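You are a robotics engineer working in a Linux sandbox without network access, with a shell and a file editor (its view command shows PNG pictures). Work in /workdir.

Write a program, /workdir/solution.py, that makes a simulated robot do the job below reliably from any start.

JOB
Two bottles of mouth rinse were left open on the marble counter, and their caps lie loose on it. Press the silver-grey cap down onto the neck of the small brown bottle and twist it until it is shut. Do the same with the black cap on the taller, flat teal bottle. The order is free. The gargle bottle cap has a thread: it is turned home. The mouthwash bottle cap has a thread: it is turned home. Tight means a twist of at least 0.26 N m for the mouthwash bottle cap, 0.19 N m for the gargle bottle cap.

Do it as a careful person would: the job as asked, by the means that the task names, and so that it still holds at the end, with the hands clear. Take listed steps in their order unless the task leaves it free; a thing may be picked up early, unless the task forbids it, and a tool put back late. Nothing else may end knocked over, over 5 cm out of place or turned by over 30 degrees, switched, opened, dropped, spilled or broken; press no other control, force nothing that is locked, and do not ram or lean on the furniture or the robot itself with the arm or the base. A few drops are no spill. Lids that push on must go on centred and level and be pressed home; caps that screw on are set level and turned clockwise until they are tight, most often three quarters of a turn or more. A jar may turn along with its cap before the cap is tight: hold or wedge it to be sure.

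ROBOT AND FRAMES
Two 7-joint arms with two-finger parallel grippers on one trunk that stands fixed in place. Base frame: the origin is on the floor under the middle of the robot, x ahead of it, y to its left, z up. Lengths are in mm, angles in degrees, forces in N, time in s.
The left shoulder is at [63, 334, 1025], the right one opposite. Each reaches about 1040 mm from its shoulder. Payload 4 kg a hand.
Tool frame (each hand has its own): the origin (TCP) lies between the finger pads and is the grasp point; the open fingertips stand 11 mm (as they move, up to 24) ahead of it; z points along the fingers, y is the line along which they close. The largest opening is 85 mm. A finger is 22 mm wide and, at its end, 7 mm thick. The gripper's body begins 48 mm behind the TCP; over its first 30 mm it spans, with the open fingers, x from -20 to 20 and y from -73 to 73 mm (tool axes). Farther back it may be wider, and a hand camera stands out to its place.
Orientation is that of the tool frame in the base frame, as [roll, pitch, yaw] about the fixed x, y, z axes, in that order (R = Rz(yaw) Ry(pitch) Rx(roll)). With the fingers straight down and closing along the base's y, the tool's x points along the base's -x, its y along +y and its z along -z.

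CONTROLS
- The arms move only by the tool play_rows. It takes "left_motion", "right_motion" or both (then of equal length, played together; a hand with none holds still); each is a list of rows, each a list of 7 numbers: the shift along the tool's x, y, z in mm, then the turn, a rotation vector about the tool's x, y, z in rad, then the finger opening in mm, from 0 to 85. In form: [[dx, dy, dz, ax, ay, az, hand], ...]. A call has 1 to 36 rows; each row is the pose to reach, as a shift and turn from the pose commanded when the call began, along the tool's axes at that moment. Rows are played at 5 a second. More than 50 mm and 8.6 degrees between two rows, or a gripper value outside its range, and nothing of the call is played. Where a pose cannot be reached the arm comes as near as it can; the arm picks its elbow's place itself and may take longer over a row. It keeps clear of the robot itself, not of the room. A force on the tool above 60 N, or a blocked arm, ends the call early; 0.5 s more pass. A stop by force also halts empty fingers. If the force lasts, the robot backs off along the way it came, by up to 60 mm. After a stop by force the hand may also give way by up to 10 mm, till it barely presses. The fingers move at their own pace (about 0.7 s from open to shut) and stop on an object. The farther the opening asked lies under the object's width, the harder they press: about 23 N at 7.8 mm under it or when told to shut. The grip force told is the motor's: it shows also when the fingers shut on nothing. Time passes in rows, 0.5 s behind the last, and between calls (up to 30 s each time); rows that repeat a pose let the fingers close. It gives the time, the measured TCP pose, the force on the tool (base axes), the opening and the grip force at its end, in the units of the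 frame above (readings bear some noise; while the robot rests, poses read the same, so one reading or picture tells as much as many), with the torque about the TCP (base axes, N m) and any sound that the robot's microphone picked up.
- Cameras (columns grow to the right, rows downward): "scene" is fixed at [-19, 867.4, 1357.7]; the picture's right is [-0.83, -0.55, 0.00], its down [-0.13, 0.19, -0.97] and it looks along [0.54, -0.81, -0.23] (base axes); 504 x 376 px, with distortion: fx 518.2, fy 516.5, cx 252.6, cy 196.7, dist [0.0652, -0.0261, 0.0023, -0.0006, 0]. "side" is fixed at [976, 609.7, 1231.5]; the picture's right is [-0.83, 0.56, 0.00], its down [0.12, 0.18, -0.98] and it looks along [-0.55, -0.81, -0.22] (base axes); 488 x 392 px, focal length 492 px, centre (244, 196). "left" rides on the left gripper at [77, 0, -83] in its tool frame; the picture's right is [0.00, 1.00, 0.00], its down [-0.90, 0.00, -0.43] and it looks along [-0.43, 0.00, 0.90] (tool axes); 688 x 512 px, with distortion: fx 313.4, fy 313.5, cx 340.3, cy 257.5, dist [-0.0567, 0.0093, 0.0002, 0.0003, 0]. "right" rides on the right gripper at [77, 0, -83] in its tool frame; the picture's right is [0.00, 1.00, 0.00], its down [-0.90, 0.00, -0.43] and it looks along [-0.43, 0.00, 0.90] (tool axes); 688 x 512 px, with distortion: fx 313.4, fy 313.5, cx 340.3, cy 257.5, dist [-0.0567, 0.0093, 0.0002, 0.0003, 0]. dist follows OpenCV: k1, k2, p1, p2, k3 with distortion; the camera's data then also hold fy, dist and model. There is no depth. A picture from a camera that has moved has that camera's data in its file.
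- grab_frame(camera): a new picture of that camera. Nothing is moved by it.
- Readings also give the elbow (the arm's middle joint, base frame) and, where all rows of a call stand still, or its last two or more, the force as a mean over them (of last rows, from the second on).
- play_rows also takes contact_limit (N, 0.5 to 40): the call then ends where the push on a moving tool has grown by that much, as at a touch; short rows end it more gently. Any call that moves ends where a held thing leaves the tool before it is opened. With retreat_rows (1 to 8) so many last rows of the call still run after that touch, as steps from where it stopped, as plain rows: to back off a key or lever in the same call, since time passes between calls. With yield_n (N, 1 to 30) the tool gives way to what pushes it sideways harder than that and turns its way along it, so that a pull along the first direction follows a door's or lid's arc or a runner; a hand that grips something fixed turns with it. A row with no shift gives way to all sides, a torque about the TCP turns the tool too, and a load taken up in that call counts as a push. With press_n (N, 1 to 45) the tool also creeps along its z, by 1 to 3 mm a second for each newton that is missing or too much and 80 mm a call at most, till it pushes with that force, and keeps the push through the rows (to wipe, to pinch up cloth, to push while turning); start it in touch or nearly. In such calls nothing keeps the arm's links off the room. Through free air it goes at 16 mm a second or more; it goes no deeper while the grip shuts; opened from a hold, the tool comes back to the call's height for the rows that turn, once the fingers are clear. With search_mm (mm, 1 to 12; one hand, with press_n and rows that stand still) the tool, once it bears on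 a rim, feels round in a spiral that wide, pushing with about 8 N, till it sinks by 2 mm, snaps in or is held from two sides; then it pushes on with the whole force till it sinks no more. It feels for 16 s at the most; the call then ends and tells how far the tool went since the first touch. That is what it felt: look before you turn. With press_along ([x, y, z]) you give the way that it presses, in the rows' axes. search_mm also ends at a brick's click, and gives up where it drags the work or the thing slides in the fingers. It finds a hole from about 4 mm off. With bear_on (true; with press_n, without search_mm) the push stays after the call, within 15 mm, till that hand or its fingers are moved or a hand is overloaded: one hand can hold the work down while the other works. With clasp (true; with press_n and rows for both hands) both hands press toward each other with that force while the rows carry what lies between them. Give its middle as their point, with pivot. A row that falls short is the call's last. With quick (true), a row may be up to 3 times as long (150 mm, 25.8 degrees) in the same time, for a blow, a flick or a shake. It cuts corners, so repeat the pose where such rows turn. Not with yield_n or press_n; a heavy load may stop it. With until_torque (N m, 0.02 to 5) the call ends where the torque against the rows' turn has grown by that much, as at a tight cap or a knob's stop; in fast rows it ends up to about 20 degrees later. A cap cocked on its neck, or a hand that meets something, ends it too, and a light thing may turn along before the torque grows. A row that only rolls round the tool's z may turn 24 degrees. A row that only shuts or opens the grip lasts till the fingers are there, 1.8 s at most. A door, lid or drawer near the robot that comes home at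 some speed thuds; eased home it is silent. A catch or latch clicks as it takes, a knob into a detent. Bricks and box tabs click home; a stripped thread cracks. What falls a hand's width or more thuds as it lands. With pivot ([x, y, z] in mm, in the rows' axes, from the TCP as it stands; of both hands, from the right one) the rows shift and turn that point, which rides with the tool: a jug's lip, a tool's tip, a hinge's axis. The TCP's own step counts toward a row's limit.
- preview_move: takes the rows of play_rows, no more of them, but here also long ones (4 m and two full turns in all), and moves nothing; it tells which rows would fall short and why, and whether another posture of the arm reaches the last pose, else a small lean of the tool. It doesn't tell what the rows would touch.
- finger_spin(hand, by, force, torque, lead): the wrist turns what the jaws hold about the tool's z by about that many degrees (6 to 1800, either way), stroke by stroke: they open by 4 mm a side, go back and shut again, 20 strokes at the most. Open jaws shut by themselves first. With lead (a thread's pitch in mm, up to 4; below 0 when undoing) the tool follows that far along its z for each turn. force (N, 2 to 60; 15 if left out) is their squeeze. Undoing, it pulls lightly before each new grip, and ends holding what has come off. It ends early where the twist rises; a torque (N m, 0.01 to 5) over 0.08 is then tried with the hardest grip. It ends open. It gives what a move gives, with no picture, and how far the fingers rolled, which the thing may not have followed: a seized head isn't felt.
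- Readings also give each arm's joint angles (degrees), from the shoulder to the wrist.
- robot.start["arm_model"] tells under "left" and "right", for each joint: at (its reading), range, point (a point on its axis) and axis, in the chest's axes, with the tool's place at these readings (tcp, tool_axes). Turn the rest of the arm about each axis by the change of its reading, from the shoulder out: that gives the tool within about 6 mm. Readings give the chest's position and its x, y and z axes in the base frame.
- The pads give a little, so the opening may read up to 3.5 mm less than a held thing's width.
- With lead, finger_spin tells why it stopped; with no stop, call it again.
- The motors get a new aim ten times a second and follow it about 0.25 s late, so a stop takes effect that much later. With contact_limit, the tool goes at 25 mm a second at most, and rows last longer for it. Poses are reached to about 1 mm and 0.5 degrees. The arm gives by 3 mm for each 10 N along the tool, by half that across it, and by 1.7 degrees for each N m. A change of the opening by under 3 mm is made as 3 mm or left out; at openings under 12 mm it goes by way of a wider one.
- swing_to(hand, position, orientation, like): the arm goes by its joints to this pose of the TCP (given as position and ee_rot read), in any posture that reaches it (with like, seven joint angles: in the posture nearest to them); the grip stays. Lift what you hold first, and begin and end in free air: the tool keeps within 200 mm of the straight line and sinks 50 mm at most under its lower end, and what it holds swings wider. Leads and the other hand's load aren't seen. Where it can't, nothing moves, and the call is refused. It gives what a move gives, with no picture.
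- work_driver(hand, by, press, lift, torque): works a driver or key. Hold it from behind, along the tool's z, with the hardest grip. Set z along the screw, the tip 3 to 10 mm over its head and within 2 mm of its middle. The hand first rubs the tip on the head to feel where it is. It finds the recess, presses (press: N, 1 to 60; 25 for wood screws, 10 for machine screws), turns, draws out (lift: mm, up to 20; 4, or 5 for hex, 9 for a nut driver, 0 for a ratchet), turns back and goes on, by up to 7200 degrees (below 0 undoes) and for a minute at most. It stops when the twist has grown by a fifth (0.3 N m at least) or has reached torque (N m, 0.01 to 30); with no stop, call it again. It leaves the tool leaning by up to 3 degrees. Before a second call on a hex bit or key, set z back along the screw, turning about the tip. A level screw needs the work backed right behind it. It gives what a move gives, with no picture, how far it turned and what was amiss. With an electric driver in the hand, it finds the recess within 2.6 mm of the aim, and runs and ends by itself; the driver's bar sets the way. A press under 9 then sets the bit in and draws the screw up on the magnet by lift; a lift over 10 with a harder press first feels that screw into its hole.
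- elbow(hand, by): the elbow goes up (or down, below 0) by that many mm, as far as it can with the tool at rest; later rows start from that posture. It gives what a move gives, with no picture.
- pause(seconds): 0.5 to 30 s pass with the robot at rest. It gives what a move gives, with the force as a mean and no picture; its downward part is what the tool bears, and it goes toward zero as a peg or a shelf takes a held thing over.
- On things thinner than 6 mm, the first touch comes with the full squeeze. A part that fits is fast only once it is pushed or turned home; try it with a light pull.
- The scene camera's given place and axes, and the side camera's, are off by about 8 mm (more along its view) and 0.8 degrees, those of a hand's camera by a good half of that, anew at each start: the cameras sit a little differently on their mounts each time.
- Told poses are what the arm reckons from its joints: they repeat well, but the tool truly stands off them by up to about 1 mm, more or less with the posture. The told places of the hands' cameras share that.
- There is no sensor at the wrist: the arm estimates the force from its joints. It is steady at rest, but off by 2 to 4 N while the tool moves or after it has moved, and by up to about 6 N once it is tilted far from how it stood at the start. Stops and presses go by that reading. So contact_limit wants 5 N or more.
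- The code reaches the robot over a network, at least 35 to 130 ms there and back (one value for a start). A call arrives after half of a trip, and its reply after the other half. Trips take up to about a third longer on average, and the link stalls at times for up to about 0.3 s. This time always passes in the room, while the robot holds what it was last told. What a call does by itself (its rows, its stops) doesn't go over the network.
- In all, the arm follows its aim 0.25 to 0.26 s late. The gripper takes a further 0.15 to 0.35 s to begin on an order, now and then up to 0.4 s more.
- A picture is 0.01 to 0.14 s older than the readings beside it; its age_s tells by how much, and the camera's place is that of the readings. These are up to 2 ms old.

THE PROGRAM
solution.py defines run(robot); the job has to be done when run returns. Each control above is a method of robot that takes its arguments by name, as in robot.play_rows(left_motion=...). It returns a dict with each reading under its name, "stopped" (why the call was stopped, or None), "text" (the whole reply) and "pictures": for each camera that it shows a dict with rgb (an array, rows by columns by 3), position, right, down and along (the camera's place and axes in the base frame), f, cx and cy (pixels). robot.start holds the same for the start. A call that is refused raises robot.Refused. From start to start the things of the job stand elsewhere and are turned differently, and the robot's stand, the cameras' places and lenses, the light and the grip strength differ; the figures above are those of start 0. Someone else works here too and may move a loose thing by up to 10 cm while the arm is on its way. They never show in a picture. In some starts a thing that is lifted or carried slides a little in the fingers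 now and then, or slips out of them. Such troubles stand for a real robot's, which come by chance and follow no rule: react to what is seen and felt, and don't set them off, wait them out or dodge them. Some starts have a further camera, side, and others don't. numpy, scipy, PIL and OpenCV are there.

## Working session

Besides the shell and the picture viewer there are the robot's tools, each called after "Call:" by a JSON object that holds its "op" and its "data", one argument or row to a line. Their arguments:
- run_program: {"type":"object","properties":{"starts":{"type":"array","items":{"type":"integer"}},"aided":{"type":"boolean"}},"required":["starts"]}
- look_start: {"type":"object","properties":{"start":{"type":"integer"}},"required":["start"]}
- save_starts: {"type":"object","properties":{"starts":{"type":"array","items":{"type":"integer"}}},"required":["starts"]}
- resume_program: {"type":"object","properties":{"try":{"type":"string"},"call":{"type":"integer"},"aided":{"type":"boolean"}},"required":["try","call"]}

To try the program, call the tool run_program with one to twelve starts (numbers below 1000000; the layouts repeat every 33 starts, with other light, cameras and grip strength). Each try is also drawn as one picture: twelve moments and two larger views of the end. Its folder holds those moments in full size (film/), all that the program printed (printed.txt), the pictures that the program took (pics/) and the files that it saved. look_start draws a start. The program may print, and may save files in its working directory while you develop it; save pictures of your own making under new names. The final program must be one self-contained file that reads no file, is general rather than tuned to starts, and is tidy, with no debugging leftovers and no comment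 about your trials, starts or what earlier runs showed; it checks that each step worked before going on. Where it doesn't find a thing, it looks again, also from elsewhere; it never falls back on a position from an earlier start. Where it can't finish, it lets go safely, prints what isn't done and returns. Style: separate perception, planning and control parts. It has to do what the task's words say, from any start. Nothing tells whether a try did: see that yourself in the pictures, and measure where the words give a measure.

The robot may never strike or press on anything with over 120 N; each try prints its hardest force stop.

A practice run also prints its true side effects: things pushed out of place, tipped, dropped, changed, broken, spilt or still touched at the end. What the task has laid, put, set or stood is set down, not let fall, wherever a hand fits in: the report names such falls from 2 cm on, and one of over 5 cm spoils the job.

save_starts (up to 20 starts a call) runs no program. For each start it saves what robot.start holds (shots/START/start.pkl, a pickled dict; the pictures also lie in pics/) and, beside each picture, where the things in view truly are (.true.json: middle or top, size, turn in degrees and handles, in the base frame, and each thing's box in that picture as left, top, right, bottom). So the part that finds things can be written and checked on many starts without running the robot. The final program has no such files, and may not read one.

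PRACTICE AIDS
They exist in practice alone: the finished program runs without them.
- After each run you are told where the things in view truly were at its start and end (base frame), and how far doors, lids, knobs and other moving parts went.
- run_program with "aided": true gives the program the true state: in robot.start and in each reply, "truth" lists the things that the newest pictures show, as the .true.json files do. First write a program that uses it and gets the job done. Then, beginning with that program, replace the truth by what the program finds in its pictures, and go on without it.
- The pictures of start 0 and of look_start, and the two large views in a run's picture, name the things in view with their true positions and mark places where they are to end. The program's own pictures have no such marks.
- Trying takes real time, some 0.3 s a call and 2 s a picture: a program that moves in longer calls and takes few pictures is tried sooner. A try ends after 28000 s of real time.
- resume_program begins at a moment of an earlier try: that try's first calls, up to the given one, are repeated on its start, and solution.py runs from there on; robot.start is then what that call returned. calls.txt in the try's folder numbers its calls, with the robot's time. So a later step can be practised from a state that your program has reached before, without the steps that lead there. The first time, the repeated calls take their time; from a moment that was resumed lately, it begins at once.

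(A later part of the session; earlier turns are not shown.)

```bash
cd /workdir && ls -la . src tools && cat src/10_models.py
```

```text
.:
total 92
drwxr-xr-x  9 agent agent  4096 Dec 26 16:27 .
drwxr-xr-x 22 root  root   4096 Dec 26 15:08 ..
drwxr-xr-x  2 agent agent  4096 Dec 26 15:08 pics
drwxr-xr-x 23 agent agent  4096 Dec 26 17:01 runs
drwxr-xr-x 22 agent agent  4096 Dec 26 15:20 shots
-rw-r--r--  1 agent agent 45654 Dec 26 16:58 solution.py
drwxr-xr-x  2 agent agent  4096 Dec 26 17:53 src
drwxr-xr-x  3 agent agent  4096 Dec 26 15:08 start0
drwxr-xr-x  2 agent agent  4096 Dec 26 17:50 tools
drwxr-xr-x  2 agent agent  4096 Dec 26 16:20 view

src:
total 76
drwxr-xr-x 2 agent agent  4096 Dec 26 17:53 .
drwxr-xr-x 9 agent agent  4096 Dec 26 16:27 ..
-rw-r--r-- 1 agent agent  8007 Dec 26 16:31 10_models.py
-rw-r--r-- 1 agent agent 24465 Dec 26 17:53 20_perception.py
-rw-r--r-- 1 agent agent 20340 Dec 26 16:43 30_planning.py
-rw-r--r-- 1 agent agent  4739 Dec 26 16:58 40_control.py
-rw-r--r-- 1 agent agent  8173 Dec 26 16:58 50_job.py

tools:
total 156
drwxr-xr-x 2 agent agent 4096 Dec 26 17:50 .
drwxr-xr-x 9 agent agent 4096 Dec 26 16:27 ..
-rw-r--r-- 1 agent agent 1742 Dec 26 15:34 ba.py
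-rw-r--r-- 1 agent agent 1910 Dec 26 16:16 ba2.py
-rw-r--r-- 1 agent agent 2195 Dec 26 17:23 ba3.py
-rw-r--r-- 1 agent agent  807 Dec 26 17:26 c1.py
-rw-r--r-- 1 agent agent 2683 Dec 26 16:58 dev.py
-rw-r--r-- 1 agent agent 1278 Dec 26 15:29 e2.py
-rw-r--r-- 1 agent agent 2136 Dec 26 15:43 e3.py
-rw-r--r-- 1 agent agent  767 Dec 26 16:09 e4.py
-rw-r--r-- 1 agent agent  707 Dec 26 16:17 e5.py
-rw-r--r-- 1 agent agent 1052 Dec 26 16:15 f1.py
-rw-r--r-- 1 agent agent 1625 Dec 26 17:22 geo.py
-rw-r--r-- 1 agent agent  846 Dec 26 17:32 k1.py
-rw-r--r-- 1 agent agent  634 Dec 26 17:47 k10.py
-rw-r--r-- 1 agent agent  786 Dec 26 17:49 k11.py
-rw-r--r-- 1 agent agent 1073 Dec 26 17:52 k12.py
-rw-r--r-- 1 agent agent  413 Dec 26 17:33 k2.py
-rw-r--r-- 1 agent agent 1200 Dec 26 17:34 k3.py
-rw-r--r-- 1 agent agent  649 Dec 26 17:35 k4.py
-rw-r--r-- 1 agent agent 1343 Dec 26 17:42 k5.py
-rw-r--r-- 1 agent agent  654 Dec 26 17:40 k6.py
-rw-r--r-- 1 agent agent 2047 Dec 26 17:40 k7.py
-rw-r--r-- 1 agent agent  652 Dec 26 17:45 k8.py
-rw-r--r-- 1 agent agent 1514 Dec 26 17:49 k9.py
-rw-r--r-- 1 agent agent 1771 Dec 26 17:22 layouts.json
-rw-r--r-- 1 agent agent 2574 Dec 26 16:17 lib.py
-rwxr-xr-x 1 agent agent  401 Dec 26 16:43 mk.sh
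-rw-r--r-- 1 agent agent 3062 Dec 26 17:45 off.py
-rwxr-xr-x 1 agent agent  183 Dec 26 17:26 p.sh
-rw-r--r-- 1 agent agent  473 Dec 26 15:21 sheet.py
-rw-r--r-- 1 agent agent  800 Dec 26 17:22 slide.py
-rw-r--r-- 1 agent agent 1100 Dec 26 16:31 t1.py
-rw-r--r-- 1 agent agent 1085 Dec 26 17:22 truth_eyes.py
-rw-r--r-- 1 agent agent 1149 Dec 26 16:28 tw.py
-rw-r--r-- 1 agent agent  309 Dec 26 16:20 v1.py
-rw-r--r-- 1 agent agent  392 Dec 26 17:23 v2.py
-rw-r--r-- 1 agent agent  564 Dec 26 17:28 v3.py
-rw-r--r-- 1 agent agent  339 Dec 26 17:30 v4.py
"""Screws the loose caps onto the gargle bottle and the mouthwash bottle.

One hand takes a bottle by its body, stands it near the front of the counter, where a hand
that points down can reach it, and holds it there. The other hand fetches the cap, centres it
over the neck as the holding hand's camera sees it, presses it on and turns it tight. The
bottle then goes back to its place.

Parts: models, perception, planning, control, and the job itself. Units: mm, degrees, N, N m.
"""
import itertools
from dataclasses import dataclass, field, replace
from functools import lru_cache

import cv2
import numpy as np
from scipy import ndimage, optimize
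from scipy.spatial.transform import Rotation

# ======================================================================================
# Models: the robot, the things of the job, and what is known of the counter
# ======================================================================================

LEFT, RIGHT = "left", "right"
HANDS = (LEFT, RIGHT)
OTHER = {LEFT: RIGHT, RIGHT: LEFT}
SIDE = {LEFT: 1.0, RIGHT: -1.0}
SHOULDER = {hand: np.array([63.0, 334.0 * SIDE[hand], 1025.0]) for hand in HANDS}
UPPER_ARM, FOREARM, WRIST_TO_TCP = 421.0, 314.0, 310.0
WIDE_OPEN = 85.0
UP = np.array([0.0, 0.0, 1.0])


class Trouble(Exception):
    """A step did not work out; the text says what was seen or felt."""


def wrap(angle, period=360.0):
    return (angle + period / 2) % period - period / 2


def unit(vectors):
    return vectors / np.maximum(np.linalg.norm(vectors, axis=-1, keepdims=True), 1e-9)


def level(heading):
    """The horizontal unit vector with this heading."""
    angle = np.radians(heading)
    return np.stack([np.cos(angle), np.sin(angle), np.zeros_like(angle)], axis=-1)


def bearing(vectors):
    return np.degrees(np.arctan2(vectors[..., 1], vectors[..., 0]))


def make_pose(point, heading, pitch):
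    """A tool pose: the TCP, then where the fingers point. The camera is on the upper side."""
    return np.array([*point, heading, pitch], dtype=float)


def shifted(pose, shift):
    return pose + np.array([*shift, 0.0, 0.0])


def tool_axes(poses):
    """The tool's x, y and z axes as the columns of a matrix, for one pose or many."""
    ahead, pitch = level(poses[..., 3]), np.radians(poses[..., 4:5])
    z = ahead * np.cos(pitch) - UP * np.sin(pitch)
    x = ahead * np.sin(pitch) + UP * np.cos(pitch)
    return np.stack([x, np.cross(z, x), z], axis=-1)


@lru_cache(maxsize=None)
def hand_boxes(opening):
    """Boxes around the parts of a hand in its tool frame, as (box, low or high corner, xyz)."""
    half = opening / 2
    tip = 11 + 12.5 * np.sqrt(1 - (opening / WIDE_OPEN) ** 2)
    finger = [((-11, half, -27), (11, half + 8, tip)),
              ((-14, half, -38), (14, half + 18, -20)),
              ((-20, half - 6, -50), (20, 73, -34))]
    mirrored = [((a[0], -b[1], a[2]), (b[0], -a[1], b[2])) for a, b in finger]
    body = [((-20, -73, -95), (20, 73, -48)),
            ((-36, -38, -150), (36, 38, -95)),
            ((-57, -18, -122), (-20, 18, -85)),
            ((36, -25, -125), (97, 25, -84)),
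            ((0, -45, -165), (80, 45, -141)),
            ((-44, -44, -355), (44, 44, -150))]
    return np.array(finger + mirrored + body, dtype=float)


@lru_cache(maxsize=None)
def hand_points(opening):
    """Points on the faces of the hand's boxes."""
    points = []
    for low, high in hand_boxes(opening):
        spacing = max(14.0, min(high - low) / 3)
        ticks = [np.linspace(a, b, int(np.ceil((b - a) / spacing)) + 1) for a, b in zip(low, high)]
        grid = np.stack(np.meshgrid(*ticks), axis=-1).reshape(-1, 3)
        points.append(grid[((grid == low) | (grid == high)).any(axis=1)])
    return np.vstack(points)


@dataclass(frozen=True)
class Shape:
    """An upright thing, by its sections: (height, half length, half width) from the foot up."""
    name: str
    sections: tuple

    @property
    def height(self):
        return self.sections[-1][0]

    @property
    def width(self):
        return 2 * self.sections[0][2]

    @property
    def is_flat(self):
        return self.sections[0][1] > self.sections[0][2]

    def halves(self, heights):
        levels, lengths, widths = np.transpose(self.sections)
        return np.interp(heights, levels, lengths), np.interp(heights, levels, widths)


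GARGLE = Shape("gargle bottle", (
    (0, 27, 27), (82, 27, 27), (108, 16.5, 16.5), (108.1, 13, 13), (124, 13, 13)))
MOUTHWASH = Shape("mouthwash bottle", (
    (0, 40, 21), (157, 40, 21), (190, 16.5, 16.5), (190.1, 13, 13), (206.5, 13, 13)))
GREY_CAP = Shape("gargle bottle cap", ((0, 17, 17), (20, 17, 17)))
BLACK_CAP = Shape("mouthwash bottle cap", ((0, 17, 17), (20, 17, 17)))
CAPS = (GREY_CAP, BLACK_CAP)
CAP_RADIUS, CAP_HEIGHT = 17.0, 20.0


@dataclass(frozen=True)
class Job:
    """`holds` are the ways to hold the bottle for capping, as (pitch, height of the grip, how far
    the axis lies ahead of the TCP): all but level, or the camera is in the capping hand's way."""
    bottle: Shape
    cap: Shape
    holds: tuple
    tight: float

    @property
    def shoulder(self):
        """Height of the neck's foot, where the cap's rim ends up."""
        return self.bottle.sections[-3][0]


JOBS = (Job(GARGLE, GREY_CAP, holds=((10.0, 56.0, 6.0), (4.0, 69.0, 7.0)), tight=0.19),
        Job(MOUTHWASH, BLACK_CAP, holds=((10.0, 133.0, 9.0), (3.0, 146.0, 9.0)), tight=0.26))


@dataclass(frozen=True, eq=False)
class Thing:
    """A shape that stands somewhere: the middle of its foot, and the heading of its length."""
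    shape: Shape
    foot: np.ndarray
    yaw: float = 0.0

    def envelope(self, heights):
        """Half length and half width, with room for a cap on the neck."""
        return np.maximum(self.shape.halves(heights), CAP_RADIUS)

    @property
    def top(self):
        return self.shape.height + (0.0 if self.shape in CAPS else 4.0)

    def distance(self, points):
        local = points - self.foot
        along, across = local @ level(self.yaw), local @ level(self.yaw + 90.0)
        length, width = self.envelope(local[..., 2])
        beside = np.hypot(np.maximum(np.abs(along) - (length - width), 0), across) - width
        above = local[..., 2] - self.top
        return np.where(above > 0, np.hypot(np.maximum(beside, 0), above), beside)

    def points(self):
        """Points on the envelope."""
        heights = np.linspace(0, self.top, int(self.top / 20) + 1)[:, None, None]
        length, width = self.envelope(heights)
        turns = np.arange(15.0, 360.0, 30.0)
        ends = np.sign(np.cos(np.radians(turns)))[:, None] * level(self.yaw)
        around = level(turns + self.yaw) * width + ends * (length - width)
        return (self.foot + around + heights * UP).reshape(-1, 3)


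class Clutter:
    """Whatever else stands on the counter, as heights over a grid."""
    CELL = 6.0
    LAYERS = 56

    def __init__(self, corner, heights):
        self.corner, self.heights = np.asarray(corner, dtype=float), heights
        free = (np.arange(self.LAYERS) + 0.5) * self.CELL > heights[..., None]
        free[-1] = False
        self.field = (ndimage.distance_transform_edt(free) - 0.5) * self.CELL

    def distance(self, points):
        cells = np.floor((points - self.corner) / self.CELL).astype(int)
        inside = np.clip(cells, 0, np.array(self.field.shape) - 1)
        beyond = np.linalg.norm(cells - inside, axis=-1) * self.CELL
        return np.hypot(np.maximum(self.field[tuple(np.moveaxis(inside, -1, 0))], 0), beyond)


@dataclass(frozen=True, eq=False)
class World:
    """The counter's top and front edge, the clutter, and the things of the job by their shape."""
    top: float
    edge: float
    clutter: Clutter
    things: dict = field(default_factory=dict)

    def with_thing(self, thing):
        return replace(self, things={**self.things, thing.shape: thing})

    def without(self, shape):
        return replace(self, things={s: t for s, t in self.things.items() if s != shape})
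```

```bash
cd /workdir && cat src/20_perception.py
```

```text
# ======================================================================================
# Perception: the hand cameras' true mounts, the counter, the things and the clutter
# ======================================================================================


def blur(image, sigma):
    return cv2.GaussianBlur(image, (0, 0), sigma)


def lookup(image, pixels):
    """The image's values at pixels, which may have any leading shape."""
    flat = np.ascontiguousarray(pixels, dtype=np.float32).reshape(-1, 2)
    padded = np.vstack([flat, np.zeros((1024 - len(flat) % 1024, 2), np.float32)]).reshape(-1, 1024, 2)
    values = cv2.remap(image, padded, None, cv2.INTER_LINEAR, borderMode=cv2.BORDER_CONSTANT)
    return values.reshape(-1, *image.shape[2:])[:len(flat)].reshape(*pixels.shape[:-1], *image.shape[2:])


def ramp(values, zero, one):
    return np.clip((values - zero) / (one - zero), 0, 1)


def grid_of(*ticks):
    return np.stack(np.meshgrid(*ticks, indexing="ij"), axis=-1)


class Camera:
    """A lens at a place; the columns of `axes` are the picture's right, down and along."""

    def __init__(self, picture, position, axes):
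        self.position, self.axes = position, axes
        self.focal = np.array([picture["f"], picture.get("fy", picture["f"])], dtype=float)
        self.centre = np.array([picture["cx"], picture["cy"]], dtype=float)
        self.distortion = np.array(picture.get("dist", np.zeros(5)), dtype=float)

    def flatten(self, points):
        """Points on the plane one unit ahead of the lens, kept within a wide cone."""
        local = (points - self.position) @ self.axes
        return np.clip(local[..., :2] / np.maximum(local[..., 2:], 1e-3), -2.5, 2.5)

    def project(self, points):
        flat = self.flatten(points)
        x, y = flat[..., 0], flat[..., 1]
        k1, k2, p1, p2, k3 = self.distortion
        r2 = np.minimum(x * x + y * y, 2.6)
        radial = 1 + r2 * (k1 + r2 * (k2 + r2 * k3))
        bent = np.stack([x * radial + 2 * p1 * x * y + p2 * (r2 + 2 * x * x),
                         y * radial + 2 * p2 * x * y + p1 * (r2 + 2 * y * y)], axis=-1)
        return bent * self.focal + self.centre

    def bearings(self, pixels):
        """Unit rays through pixels, in the camera's axes."""
        flat = ((pixels - self.centre) / self.focal).reshape(-1, 1, 2)
        flat = cv2.undistortPoints(flat, np.eye(3), self.distortion).reshape(-1, 2)
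        return unit(np.column_stack([flat, np.ones(len(flat))]))


class View:
    """A picture from a hand, with the tool's place and the fingers' opening at that time."""

    def __init__(self, hand, picture, position, axes, opening):
        self.hand, self.picture, self.opening = hand, picture, opening
        self.tool_position, self.tool_axes = position, axes
        self.rgb = np.asarray(picture["rgb"], dtype=np.float32)
        told = Rotation.from_matrix(np.column_stack([picture[key] for key in ("right", "down", "along")]))
        self.told_mount = axes.T @ (np.asarray(picture["position"]) - position), axes.T @ told.as_matrix()
        self.mount(*self.told_mount)

    def mount(self, position, axes):
        """Places the camera by its mount, given in the tool frame."""
        self.camera = Camera(self.picture, self.tool_position + self.tool_axes @ position, self.tool_axes @ axes)
        self.open_sight = np.ones(self.rgb.shape[:2], np.float32)
        for low, high in hand_boxes(round(min(self.opening, WIDE_OPEN)))[:7]:
            corners = grid_of(*np.linspace(low, high, 5).T) @ self.tool_axes.T + self.tool_position
            self.cover(self.open_sight, corners, 3)

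    def cover(self, mask, points, border):
        """Clears a mask where a convex thing shows, with a border in pixels."""
        points = points.reshape(-1, 3)
        points = points[(points - self.camera.position) @ self.camera.axes[:, 2] > 5]
        if len(points):
            hull = cv2.convexHull(np.round(self.camera.project(points)).astype(np.int32))
            cv2.fillConvexPoly(mask, hull, 0)
            cv2.polylines(mask, [hull], True, 0, 2 * border + 1)

    def sees(self, points):
        return lookup(self.open_sight, self.camera.project(points)) > 0.99

    def balance(self, white):
        """Sets up brightness and tint, relative to the counter's colour."""
        logs = np.log((blur(self.rgb, 0.8) + 8) / (white + 8))
        self.bright = np.exp(logs.mean(axis=2))
        self.red, self.blue = logs[..., 0] - logs[..., 1], logs[..., 2] - logs[..., 1]
        self.tints = {shape: look.tint(self).astype(np.float32) for shape, look in LOOKS.items()}
        self._slopes = {}

    def steps(self, points, normals, shape, sigma):
        """The steps of three shades and of a shape's tint across an edge, at its points."""
        if (shape, sigma) not in self._slopes:
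            shades = [self.bright, 2 * self.bright * self.red, 2 * self.bright * self.blue, self.tints[shape]]
            smooth = blur(np.dstack(shades).astype(np.float32), sigma)
            self._slopes[shape, sigma] = [
                cv2.Sobel(smooth, cv2.CV_32F, *order, scale=np.hypot(sigma, 1.0) * 2.5 / 8)
                for order in ((1, 0), (0, 1))]
        pixels = self.camera.project(points)
        across, down = (lookup(slope, pixels) for slope in self._slopes[shape, sigma])
        return across * normals[:, :1] + down * normals[:, 1:]

    def sharpness(self, points, normals, shape, sigma):
        """How well an edge shows, from 0 to 1: a faint edge all along beats a few strong bits."""
        steps = np.linalg.norm(self.steps(points, normals, shape, sigma)[..., :3], axis=-1)
        return (steps / (steps + 0.1)).sum(axis=-1) / (len(normals) + 20)


# ---- calibration ----

def pad_edges():
    """Points on the edges of the open finger pads (tool frame), and the ways to their dark sides."""
    lines = [((-11, 42.5, -20), (-11, 42.5, 5), (1, 0, 0), 12),
             ((-6, 42.5, 11.7), (6, 42.5, 11.7), (0, 0, -1), 6),
             ((11, 43.8, -23), (11, 43.8, 4), (0, -1, 0), 12),
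             ((10.3, 43.4, 9.6), (10.3, 47.5, 9.6), (0, 0, -1), 6)]
    points, alongs, darks = (np.vstack(part) for part in zip(*[
        (np.linspace(a, b, count), np.tile(np.subtract(b, a), (count, 1)), np.tile(dark, (count, 1)))
        for a, b, dark, count in lines]))
    return [np.vstack([part, part * (1, -1, 1)]) for part in (points, alongs, darks)]


def find_pad_edges(views):
    """Where one hand's pictures show the pads' edges: tool points, pixels and edge normals."""
    view = views[0]
    camera = Camera(view.picture, *view.told_mount)
    grey = np.mean([v.rgb.mean(axis=2) for v in views], axis=0)
    points, alongs, darks = pad_edges()
    tangents = unit(camera.project(points + 0.05 * alongs) - camera.project(points))
    normals = tangents[:, ::-1] * (1, -1)
    normals *= np.sign(((camera.project(points) - camera.project(points + darks)) * normals).sum(axis=1))[:, None]

    def rise(image, pixels, reach):
        return lookup(image, pixels + reach * normals) - lookup(image, pixels - reach * normals)

    shift = np.zeros(3)
    for span, sigma in ((18.0, 3.0), (3.0, 1.2), (0.7, 0.7)):
        shifts = shift + grid_of(*[np.linspace(-span, span, 19)] * 3).reshape(-1, 3) @ camera.axes.T
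        rises = rise(blur(np.log(grey + 8), sigma), camera.project(points + shifts[:, None]), sigma)
        shift = shifts[np.minimum(rises, 0.6).sum(axis=1).argmax()]
    offsets = np.linspace(-2.5, 2.5, 51)[:, None, None]
    pixels = camera.project(points + shift) + offsets * normals
    best = rise(blur(grey, 0.7), pixels, 0.7).argmax(axis=0)
    return points, pixels[best, np.arange(len(points))], normals


def match_features(views):
    """Pairs of rays to the same spot, as (first view, second view, rays in the one, in the other)."""
    sift, found = cv2.SIFT_create(2000, contrastThreshold=0.012), []
    for view in views:
        grey = cv2.createCLAHE(2.0, (4, 4)).apply(blur(view.rgb.mean(axis=2), 0.7).astype(np.uint8))
        keys, marks = sift.detectAndCompute(grey, cv2.erode(view.open_sight, np.ones((41, 41))).astype(np.uint8))
        found.append((view.camera.bearings(np.array([key.pt for key in keys])), marks))
    pairs = []
    for a, b in itertools.combinations(range(len(views)), 2):
        matches = [(best.queryIdx, best.trainIdx)
                   for best, second in cv2.BFMatcher().knnMatch(found[a][1], found[b][1], 2)
                   if best.distance < 0.8 * second.distance]
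        if matches:
            first, second = np.transpose(matches)
            pairs.append((views[a], views[b], found[a][0][first], found[b][0][second]))
    return pairs


def ray_misses(a, b, rays_a, rays_b):
    """By how many pixels pairs of rays from two cameras fail to meet."""
    rays_a, rays_b, base = rays_a @ a.axes.T, rays_b @ b.axes.T, unit(b.position - a.position)
    spread_ = np.hypot(*(np.linalg.norm(np.cross(base, rays), axis=1) for rays in (rays_a, rays_b)))
    return a.focal[0] * (np.cross(rays_a, rays_b) @ base) / spread_


def calibrate(views):
    """The cameras' true mounts, from the finger pads and from spots that several pictures share,
    and the points in the room that these spots are."""
    by_hand = {hand: [view for view in views if view.hand == hand] for hand in HANDS}
    pads = {hand: find_pad_edges(by_hand[hand]) for hand in HANDS}
    pairs = []
    for a, b, rays_a, rays_b in match_features(views):
        near = np.abs(ray_misses(a.camera, b.camera, rays_a, rays_b)) < 14
        pairs.append((a, b, rays_a[near], rays_b[near]))

    def mounts_of(errors):
        return {hand: (by_hand[hand][0].told_mount[0] + error[:3],
                       by_hand[hand][0].told_mount[1] @ Rotation.from_rotvec(error[3:], degrees=True).as_matrix())
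                for hand, error in zip(HANDS, errors.reshape(2, 6))}

    def misses(errors):
        mounts = mounts_of(errors)
        cameras = {view: Camera(view.picture, view.tool_position + view.tool_axes @ mounts[view.hand][0],
                                view.tool_axes @ mounts[view.hand][1]) for view in views}
        parts = [ray_misses(cameras[a], cameras[b], *rays) for a, b, *rays in pairs]
        for hand, (points, pixels, normals) in pads.items():
            shown = Camera(by_hand[hand][0].picture, *mounts[hand]).project(points)
            parts.append(np.tile(((shown - pixels) * normals).sum(axis=1), 2))
        return np.concatenate([*parts, errors * np.tile([0.03] * 3 + [0.4] * 3, 2)])

    errors = np.zeros(12)
    for scale in (10.0, 2.0, 0.5):
        errors = optimize.least_squares(misses, errors, loss="cauchy", f_scale=scale).x
    mounts = mounts_of(errors)
    for view in views:
        view.mount(*mounts[view.hand])
    spots = []
    for a, b, rays_a, rays_b in pairs:
        met = np.abs(ray_misses(a.camera, b.camera, rays_a, rays_b)) < 1
        rays_a, rays_b = rays_a[met] @ a.camera.axes.T, rays_b[met] @ b.camera.axes.T
        normal = np.cross(rays_a, rays_b)
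        depths = (np.cross(b.camera.position - a.camera.position, rays_b) * normal).sum(1) / (normal ** 2).sum(1)
        spots.append((a.camera.position + depths[:, None] * rays_a)[np.linalg.norm(normal, axis=1) > 0.25])
    return mounts, np.vstack(spots)


# ---- the counter ----

def find_counter(views, spots):
    """The height of the counter's top and the x of its front edge."""
    heights = spots[(spots[:, 2] > 600) & (spots[:, 2] < 1050), 2]
    if len(heights) < 40:
        raise Trouble("the counter doesn't show")
    top = heights[(np.abs(heights[:, None] - heights) < 2.5).sum(axis=1).argmax()]
    top = np.median(heights[np.abs(heights - top) < 4])
    xs = np.arange(380.0, 720.0, 2.0)
    plane = grid_of(xs, np.arange(-300.0, 301.0, 10.0), [top])[:, :, 0]
    rises = np.zeros(len(xs))
    for view in views:
        grey = blur(np.log(view.rgb.mean(axis=2) + 8), 1.0)
        ahead, behind = (plane + (side, 0, 0) for side in (4, -4))
        rise = lookup(grey, view.camera.project(ahead)) - lookup(grey, view.camera.project(behind))
        rises += (np.clip(rise, -0.3, 0.3) * view.sees(ahead) * view.sees(behind)).sum(axis=1)
    return float(top), float(xs[ndimage.gaussian_filter1d(rises, 1.5).argmax()])


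def counter_colour(views, top, edge):
    plane = grid_of(edge + np.arange(15.0, 300.0, 8.0), np.arange(-280.0, 281.0, 8.0), [top]).reshape(-1, 3)
    return np.median(np.vstack([lookup(view.rgb, view.camera.project(plane[view.sees(plane)]))
                                for view in views]), axis=0)



# ---- the things ----

@dataclass(frozen=True)
class Look:
    """How a shape shows: `parts` are convex, given by sections like the shape's own, `patch` is
    a part that has the thing's colour all over, and `tint` tells how much each pixel has of it."""
    parts: tuple
    patch: tuple
    tint: object
    overlaid: bool = False      # whether one part's outline shows within another's


def neutral(view, most):
    """Grey and black look bluish beside the warm marble."""
    cool = blur(view.blue - view.red, 1.0)
    return ramp(cool, 0.025, 0.055) * ramp(cool, most + 0.06, most)


CAP_SIDE = ((0, 16.7, 16.7), (18.6, 16.7, 16.7), (20, 15.2, 15.2))
CAP_FACE = ((19, 16.4, 16.4),)
GARGLE_BODY = ((1, 26.5, 26.5), (83, 26.5, 26.5), (108.2, 16.9, 16.9))
GARGLE_NECK = ((108.2, 12.5, 12.5), (124, 12.5, 12.5))
MOUTHWASH_BODY = ((0, 38.8, 20.6), (159, 38.8, 20.6), (189.5, 19.3, 9.7))
MOUTHWASH_NECK = ((188.8, 12.9, 12.9), (206, 12.9, 12.9))
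LIQUID = ((99, 38.2, 20.1),)
SQUARENESS = 2.5       # of the flat bottle's section; an ellipse has 2
LOOKS = {
    GARGLE: Look((GARGLE_BODY, GARGLE_NECK), GARGLE_BODY[1:],
                 lambda view: ramp(view.bright, 0.55, 0.4) * ramp(view.red - view.blue, 0.08, 0.2)),
    MOUTHWASH: Look((MOUTHWASH_BODY, MOUTHWASH_NECK, LIQUID), LIQUID,
                    lambda view: ramp(-view.red, 0.2, 0.55) * ramp(view.blue, 0.06, 0.0), overlaid=True),
    GREY_CAP: Look((CAP_SIDE, CAP_FACE), CAP_SIDE,
                   lambda view: neutral(view, 0.12) * ramp(view.bright, 0.28, 0.4) * ramp(view.bright, 1.35, 1.2),
                   overlaid=True),
    BLACK_CAP: Look((CAP_SIDE,), CAP_SIDE,
                    lambda view: ramp(view.bright, 0.65, 0.4) * ramp(np.hypot(view.red, view.blue), 0.17, 0.11))}


def solid(thing, sections):
    """Points round the sections of a part."""
    heights, lengths, widths = np.transpose(sections)[..., None]
    power = np.where(lengths > widths, 2 / SQUARENESS, 1.0)
    turns = np.radians(np.arange(0.0, 360.0, 4.0))
    along, across = (np.sign(wave(turns)) * np.abs(wave(turns)) ** power for wave in (np.cos, np.sin))
    return (thing.foot + (lengths * along)[..., None] * level(thing.yaw) + heights[..., None] * UP
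            + (widths * across)[..., None] * level(thing.yaw + 90.0)).reshape(-1, 3)


def contour(camera, points):
    """Evenly spaced points on a convex part's outline, and their outward normals in the picture."""
    flat = camera.flatten(points)
    hull = cv2.convexHull(flat.astype(np.float32), returnPoints=False)[:, 0]
    hull = np.append(hull, hull[0])
    run = np.append(0, np.cumsum(np.linalg.norm(np.diff(flat[hull], axis=0), axis=1)))
    count = int(np.clip(run[-1] * camera.focal[0] / 3, 40, 130))
    marks = np.linspace(0, run[-1], count, endpoint=False)
    here, ahead = (np.column_stack([np.interp(marks + lead, run, axis) for axis in points[hull].T])
                   for lead in (0.0, 1e-4))
    return here, unit(camera.project(ahead) - camera.project(here))[:, ::-1] * (1, -1)


def outline(view, thing, parts):
    """The edges of a thing's parts that a view shows: points and normals."""
    camera, found = view.camera, []
    for part in parts:
        points, normals = contour(camera, solid(thing, part))
        shown = view.sees(points)
        for other in () if LOOKS[thing.shape].overlaid else set(parts) - {part}:
            hull = cv2.convexHull(camera.project(solid(thing, other)).astype(np.float32))
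            shown &= [cv2.pointPolygonTest(hull, tuple(pixel), True) < 1 for pixel in camera.project(points)]
        found.append((points[shown], normals[shown]))
    return [np.vstack(column) for column in zip(*found)]


def edge_scores(view, thing, shifts, step):
    """How well a view bears the thing's outline out, with the thing moved by each shift.
    `step` is the spacing of the shifts, which tells how much to blur."""
    pixels_per_mm = view.camera.focal[0] / np.linalg.norm(thing.foot + thing.top / 2 * UP - view.camera.position)
    sigma = 2.0 ** np.clip(np.round(np.log2(0.5 * step * pixels_per_mm)), 0, 3) * 0.8
    points, normals = outline(view, thing, LOOKS[thing.shape].parts)
    scores = view.sharpness(points + shifts[:, None], normals, thing.shape, sigma)
    if step > 0.9:
        points, normals = outline(view, thing, [LOOKS[thing.shape].patch])
        fading = -view.steps(points + shifts[:, None], normals, thing.shape, sigma)[..., 3]
        scores += step / 4 * fading.sum(axis=1) / (len(points) + 20)
    return scores


def fit(views, thing, reach, rise=0.0, turn=0.0):
    """Moves a thing to where its outline lies on the pictures' edges, from coarse to fine:
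    by about `reach` across the counter, `rise` up or down and `turn` in yaw."""
    height = thing.foot[2]
    step, count = min(reach / 3, 4.0), max(int(reach / 4), 3)
    turns = np.arange(-turn, turn + 1, 10.0) if turn and thing.shape.is_flat else np.zeros(1)
    while step > 0.15:
        ticks = np.arange(-count, count + 1) * step
        lifts = ticks[(np.abs(thing.foot[2] + ticks - height) <= rise) & (step < 3) | (ticks == 0)]
        shifts = grid_of(ticks, ticks, lifts).reshape(-1, 3)
        tries = [replace(thing, yaw=thing.yaw + angle) for angle in turns]
        scores = np.array([sum(edge_scores(view, turned, shifts, step) for view in views) for turned in tries])
        best_try, best_shift = np.unravel_index(scores.argmax(), scores.shape)
        thing = replace(tries[best_try], foot=thing.foot + shifts[best_shift])
        step, count = step / 2, 4 if rise else 3
        turns = np.linspace(-4, 4, 5) * step if len(turns) > 1 else turns
    return thing, scores.max() / len(views)


def colour_support(views, thing):
    """How much more of the thing's colour there is just inside its patch's outline than outside."""
    gains = []
    for view in views:
        points, normals = outline(view, thing, [LOOKS[thing.shape].patch])
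        pixels = view.camera.project(points)
        gap = 4.0 * view.camera.focal[0] / np.linalg.norm(points - view.camera.position, axis=1, keepdims=True)
        inside, outside = (lookup(view.tints[thing.shape], pixels + side * gap * normals) for side in (-1, 1))
        gains.append(inside - outside)
    gains = np.concatenate(gains)
    return gains.sum() / (len(gains) + 10)


def colour_peaks(views, shape, top, edge):
    """The few places on the counter where the pictures agree best on a shape's colour."""
    feet = grid_of(edge + np.arange(0.0, 380.0, 5.0), np.arange(-420.0, 421.0, 5.0), [top])[:, :, 0]
    height = LOOKS[shape].patch[-1][0] - 4.0
    ring = level(np.arange(0.0, 360.0, 45.0))
    scores, counts = np.zeros((2, *feet.shape[:2]))
    for view in views:
        core, around = (lookup(view.tints[shape], view.camera.project(
            feet[:, :, None] + height * UP + radius * ring)).mean(axis=-1) for radius in (8.0, shape.width))
        shown = view.sees(feet + height * UP)
        scores += shown * (core - 0.7 * around)
        counts += shown
    scores = blur(scores / (counts + 1.0), 1.0)
    peaks = np.argwhere((scores == ndimage.maximum_filter(scores, 9)) & (scores > 0.12))
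    return [feet[tuple(peak)] for peak in sorted(peaks, key=lambda peak: -scores[tuple(peak)])[:3]]


# ---- a cap in the fingers ----

PAD_FACE = np.array([0.6, 5.55])      # its edges, outward from the gripping face


def find_fingers(view, other, shape):
    """Where a view shows the TCP of the other hand, which is shut on a cap: by the light, crisp
    side faces of its pads. This leaves the errors of both arms' told poses out."""
    facing = np.sign((view.camera.position - other.tool_position) @ other.tool_axes[:, 0])
    sides = (other.opening / 2 + PAD_FACE[:, None]) * (1, -1)
    lines = grid_of([11 * facing], sides.ravel(), np.arange(4.0, 19.0))[0].reshape(-1, 3)
    points = lines @ other.tool_axes.T + other.tool_position
    points = points[view.sees(points)]
    normals = unit(view.camera.project(points + other.tool_axes[:, 2]) - view.camera.project(points))[:, ::-1] * (1, -1)
    shift = np.zeros(3)
    for span, sigma in ((3.5, 1.6), (0.7, 0.8)):
        ticks = np.linspace(-span, span, 25)
        shifts = shift + grid_of(ticks, ticks, [0.0]).reshape(-1, 3)
        shift = shifts[view.sharpness(points + shifts[:, None], normals, shape, sigma).argmax()]
    return other.tool_position + shift


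def find_held_cap(views, tcps, shape, below):
    """From the TCP, which each view has at its own place, to the middle of a held cap's rim, and
    how well the cap shows. The jaws keep it midway; `below` is where it is expected."""
    x_axis, offset = views[-1].tool_axes[:, 0], -below * UP
    for span, sigma in ((10.0, 1.6), (1.2, 0.8)):
        ticks = np.linspace(-span, span, 31)
        shifts = grid_of(ticks, ticks).reshape(-1, 2) @ np.array([x_axis, UP])
        scores = 0.0
        for view, tcp in zip(views, tcps):
            points, normals = contour(view.camera, solid(Thing(shape, tcp + offset), CAP_SIDE))
            arcs = np.abs(normals[:, 1]) > 0.6
            arcs &= (normals[:, 1] > 0) | (view is views[-1])
            scores = scores + view.sharpness(points[arcs] + shifts[:, None], normals[arcs], shape, sigma)
        offset = offset + shifts[scores.argmax()]
    return offset, scores.max() / len(views)


# ---- the clutter ----

MAP_STEP = 2.0
UNKNOWN_HEIGHT = 260.0
WORK_DEPTH, WORK_FLANK = 350.0, 180.0      # the work area: from the edge, and beside the things


def survey_plane(views, things, plane):
    """For each view: where it has the plane in sight, where the things of the job hide it, and
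    where it shows the marble's colour."""
    masks = []
    for view in views:
        pixels, free = view.camera.project(plane), np.ones_like(view.open_sight)
        for thing in things:
            view.cover(free, thing.points(), 4)
        bright, red, blue, free = (lookup(image, pixels) for image in (view.bright, view.red, view.blue, free))
        shown, plain = view.sees(plane), (bright > 0.5) & (np.hypot(red, blue) < 0.08)
        masks.append((shown, shown & (free < 0.99), shown & (free >= 0.99) & plain))
    return np.swapaxes(masks, 0, 1)


def map_clutter(views, things, top, edge, flanks):
    """Where most views show another colour than the marble's, something stands, as high as the
    lowest point through which a camera sees the counter. White things don't show that way, so
    all that lies outside the work area counts as taken."""
    plane = grid_of(edge + np.arange(1.0, 500.0, MAP_STEP), np.arange(-659.0, 660.0, MAP_STEP), [top])[:, :, 0]
    shown, hidden, plain = survey_plane(views, things, plane)
    coloured = (shown & ~hidden & ~plain).sum(axis=0) > 2.5 * plain.sum(axis=0) + 0.4 * hidden.sum(axis=0)
    coloured &= plane[..., 0] > edge + 12
    for thing in things:
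        coloured &= thing.distance(plane) > 10.0
    coloured = ndimage.binary_dilation(ndimage.binary_erosion(coloured, iterations=4), iterations=5)
    spacing = int(Clutter.CELL / MAP_STEP)
    feet, taken = plane[1::spacing, 1::spacing], coloured[1::spacing, 1::spacing]
    heights = UNKNOWN_HEIGHT * taken
    for view, bare in zip(views, (plain & ~coloured).astype(np.float32)):
        eye = view.camera.position
        for height in np.arange(Clutter.CELL, min(UNKNOWN_HEIGHT, eye[2] - top - 40), Clutter.CELL):
            hits = eye + (feet + height * UP - eye) * (eye[2] - top) / (eye[2] - top - height)
            clear = lookup(bare, ((hits - plane[0, 0]) / MAP_STEP)[..., 1::-1]) > 0.99
            heights[clear] = np.minimum(heights[clear], height)
    heights = ndimage.maximum_filter(heights, 5) * taken
    outside = (feet[..., 0] > edge + WORK_DEPTH) | (feet[..., 1] < flanks[0]) | (feet[..., 1] > flanks[1])
    heights[outside] = UNKNOWN_HEIGHT
    front = 25
    return Clutter(plane[0, 0] - (1 + front * Clutter.CELL, 1, 0), np.pad(heights, ((front, 0), (0, 0))))
```

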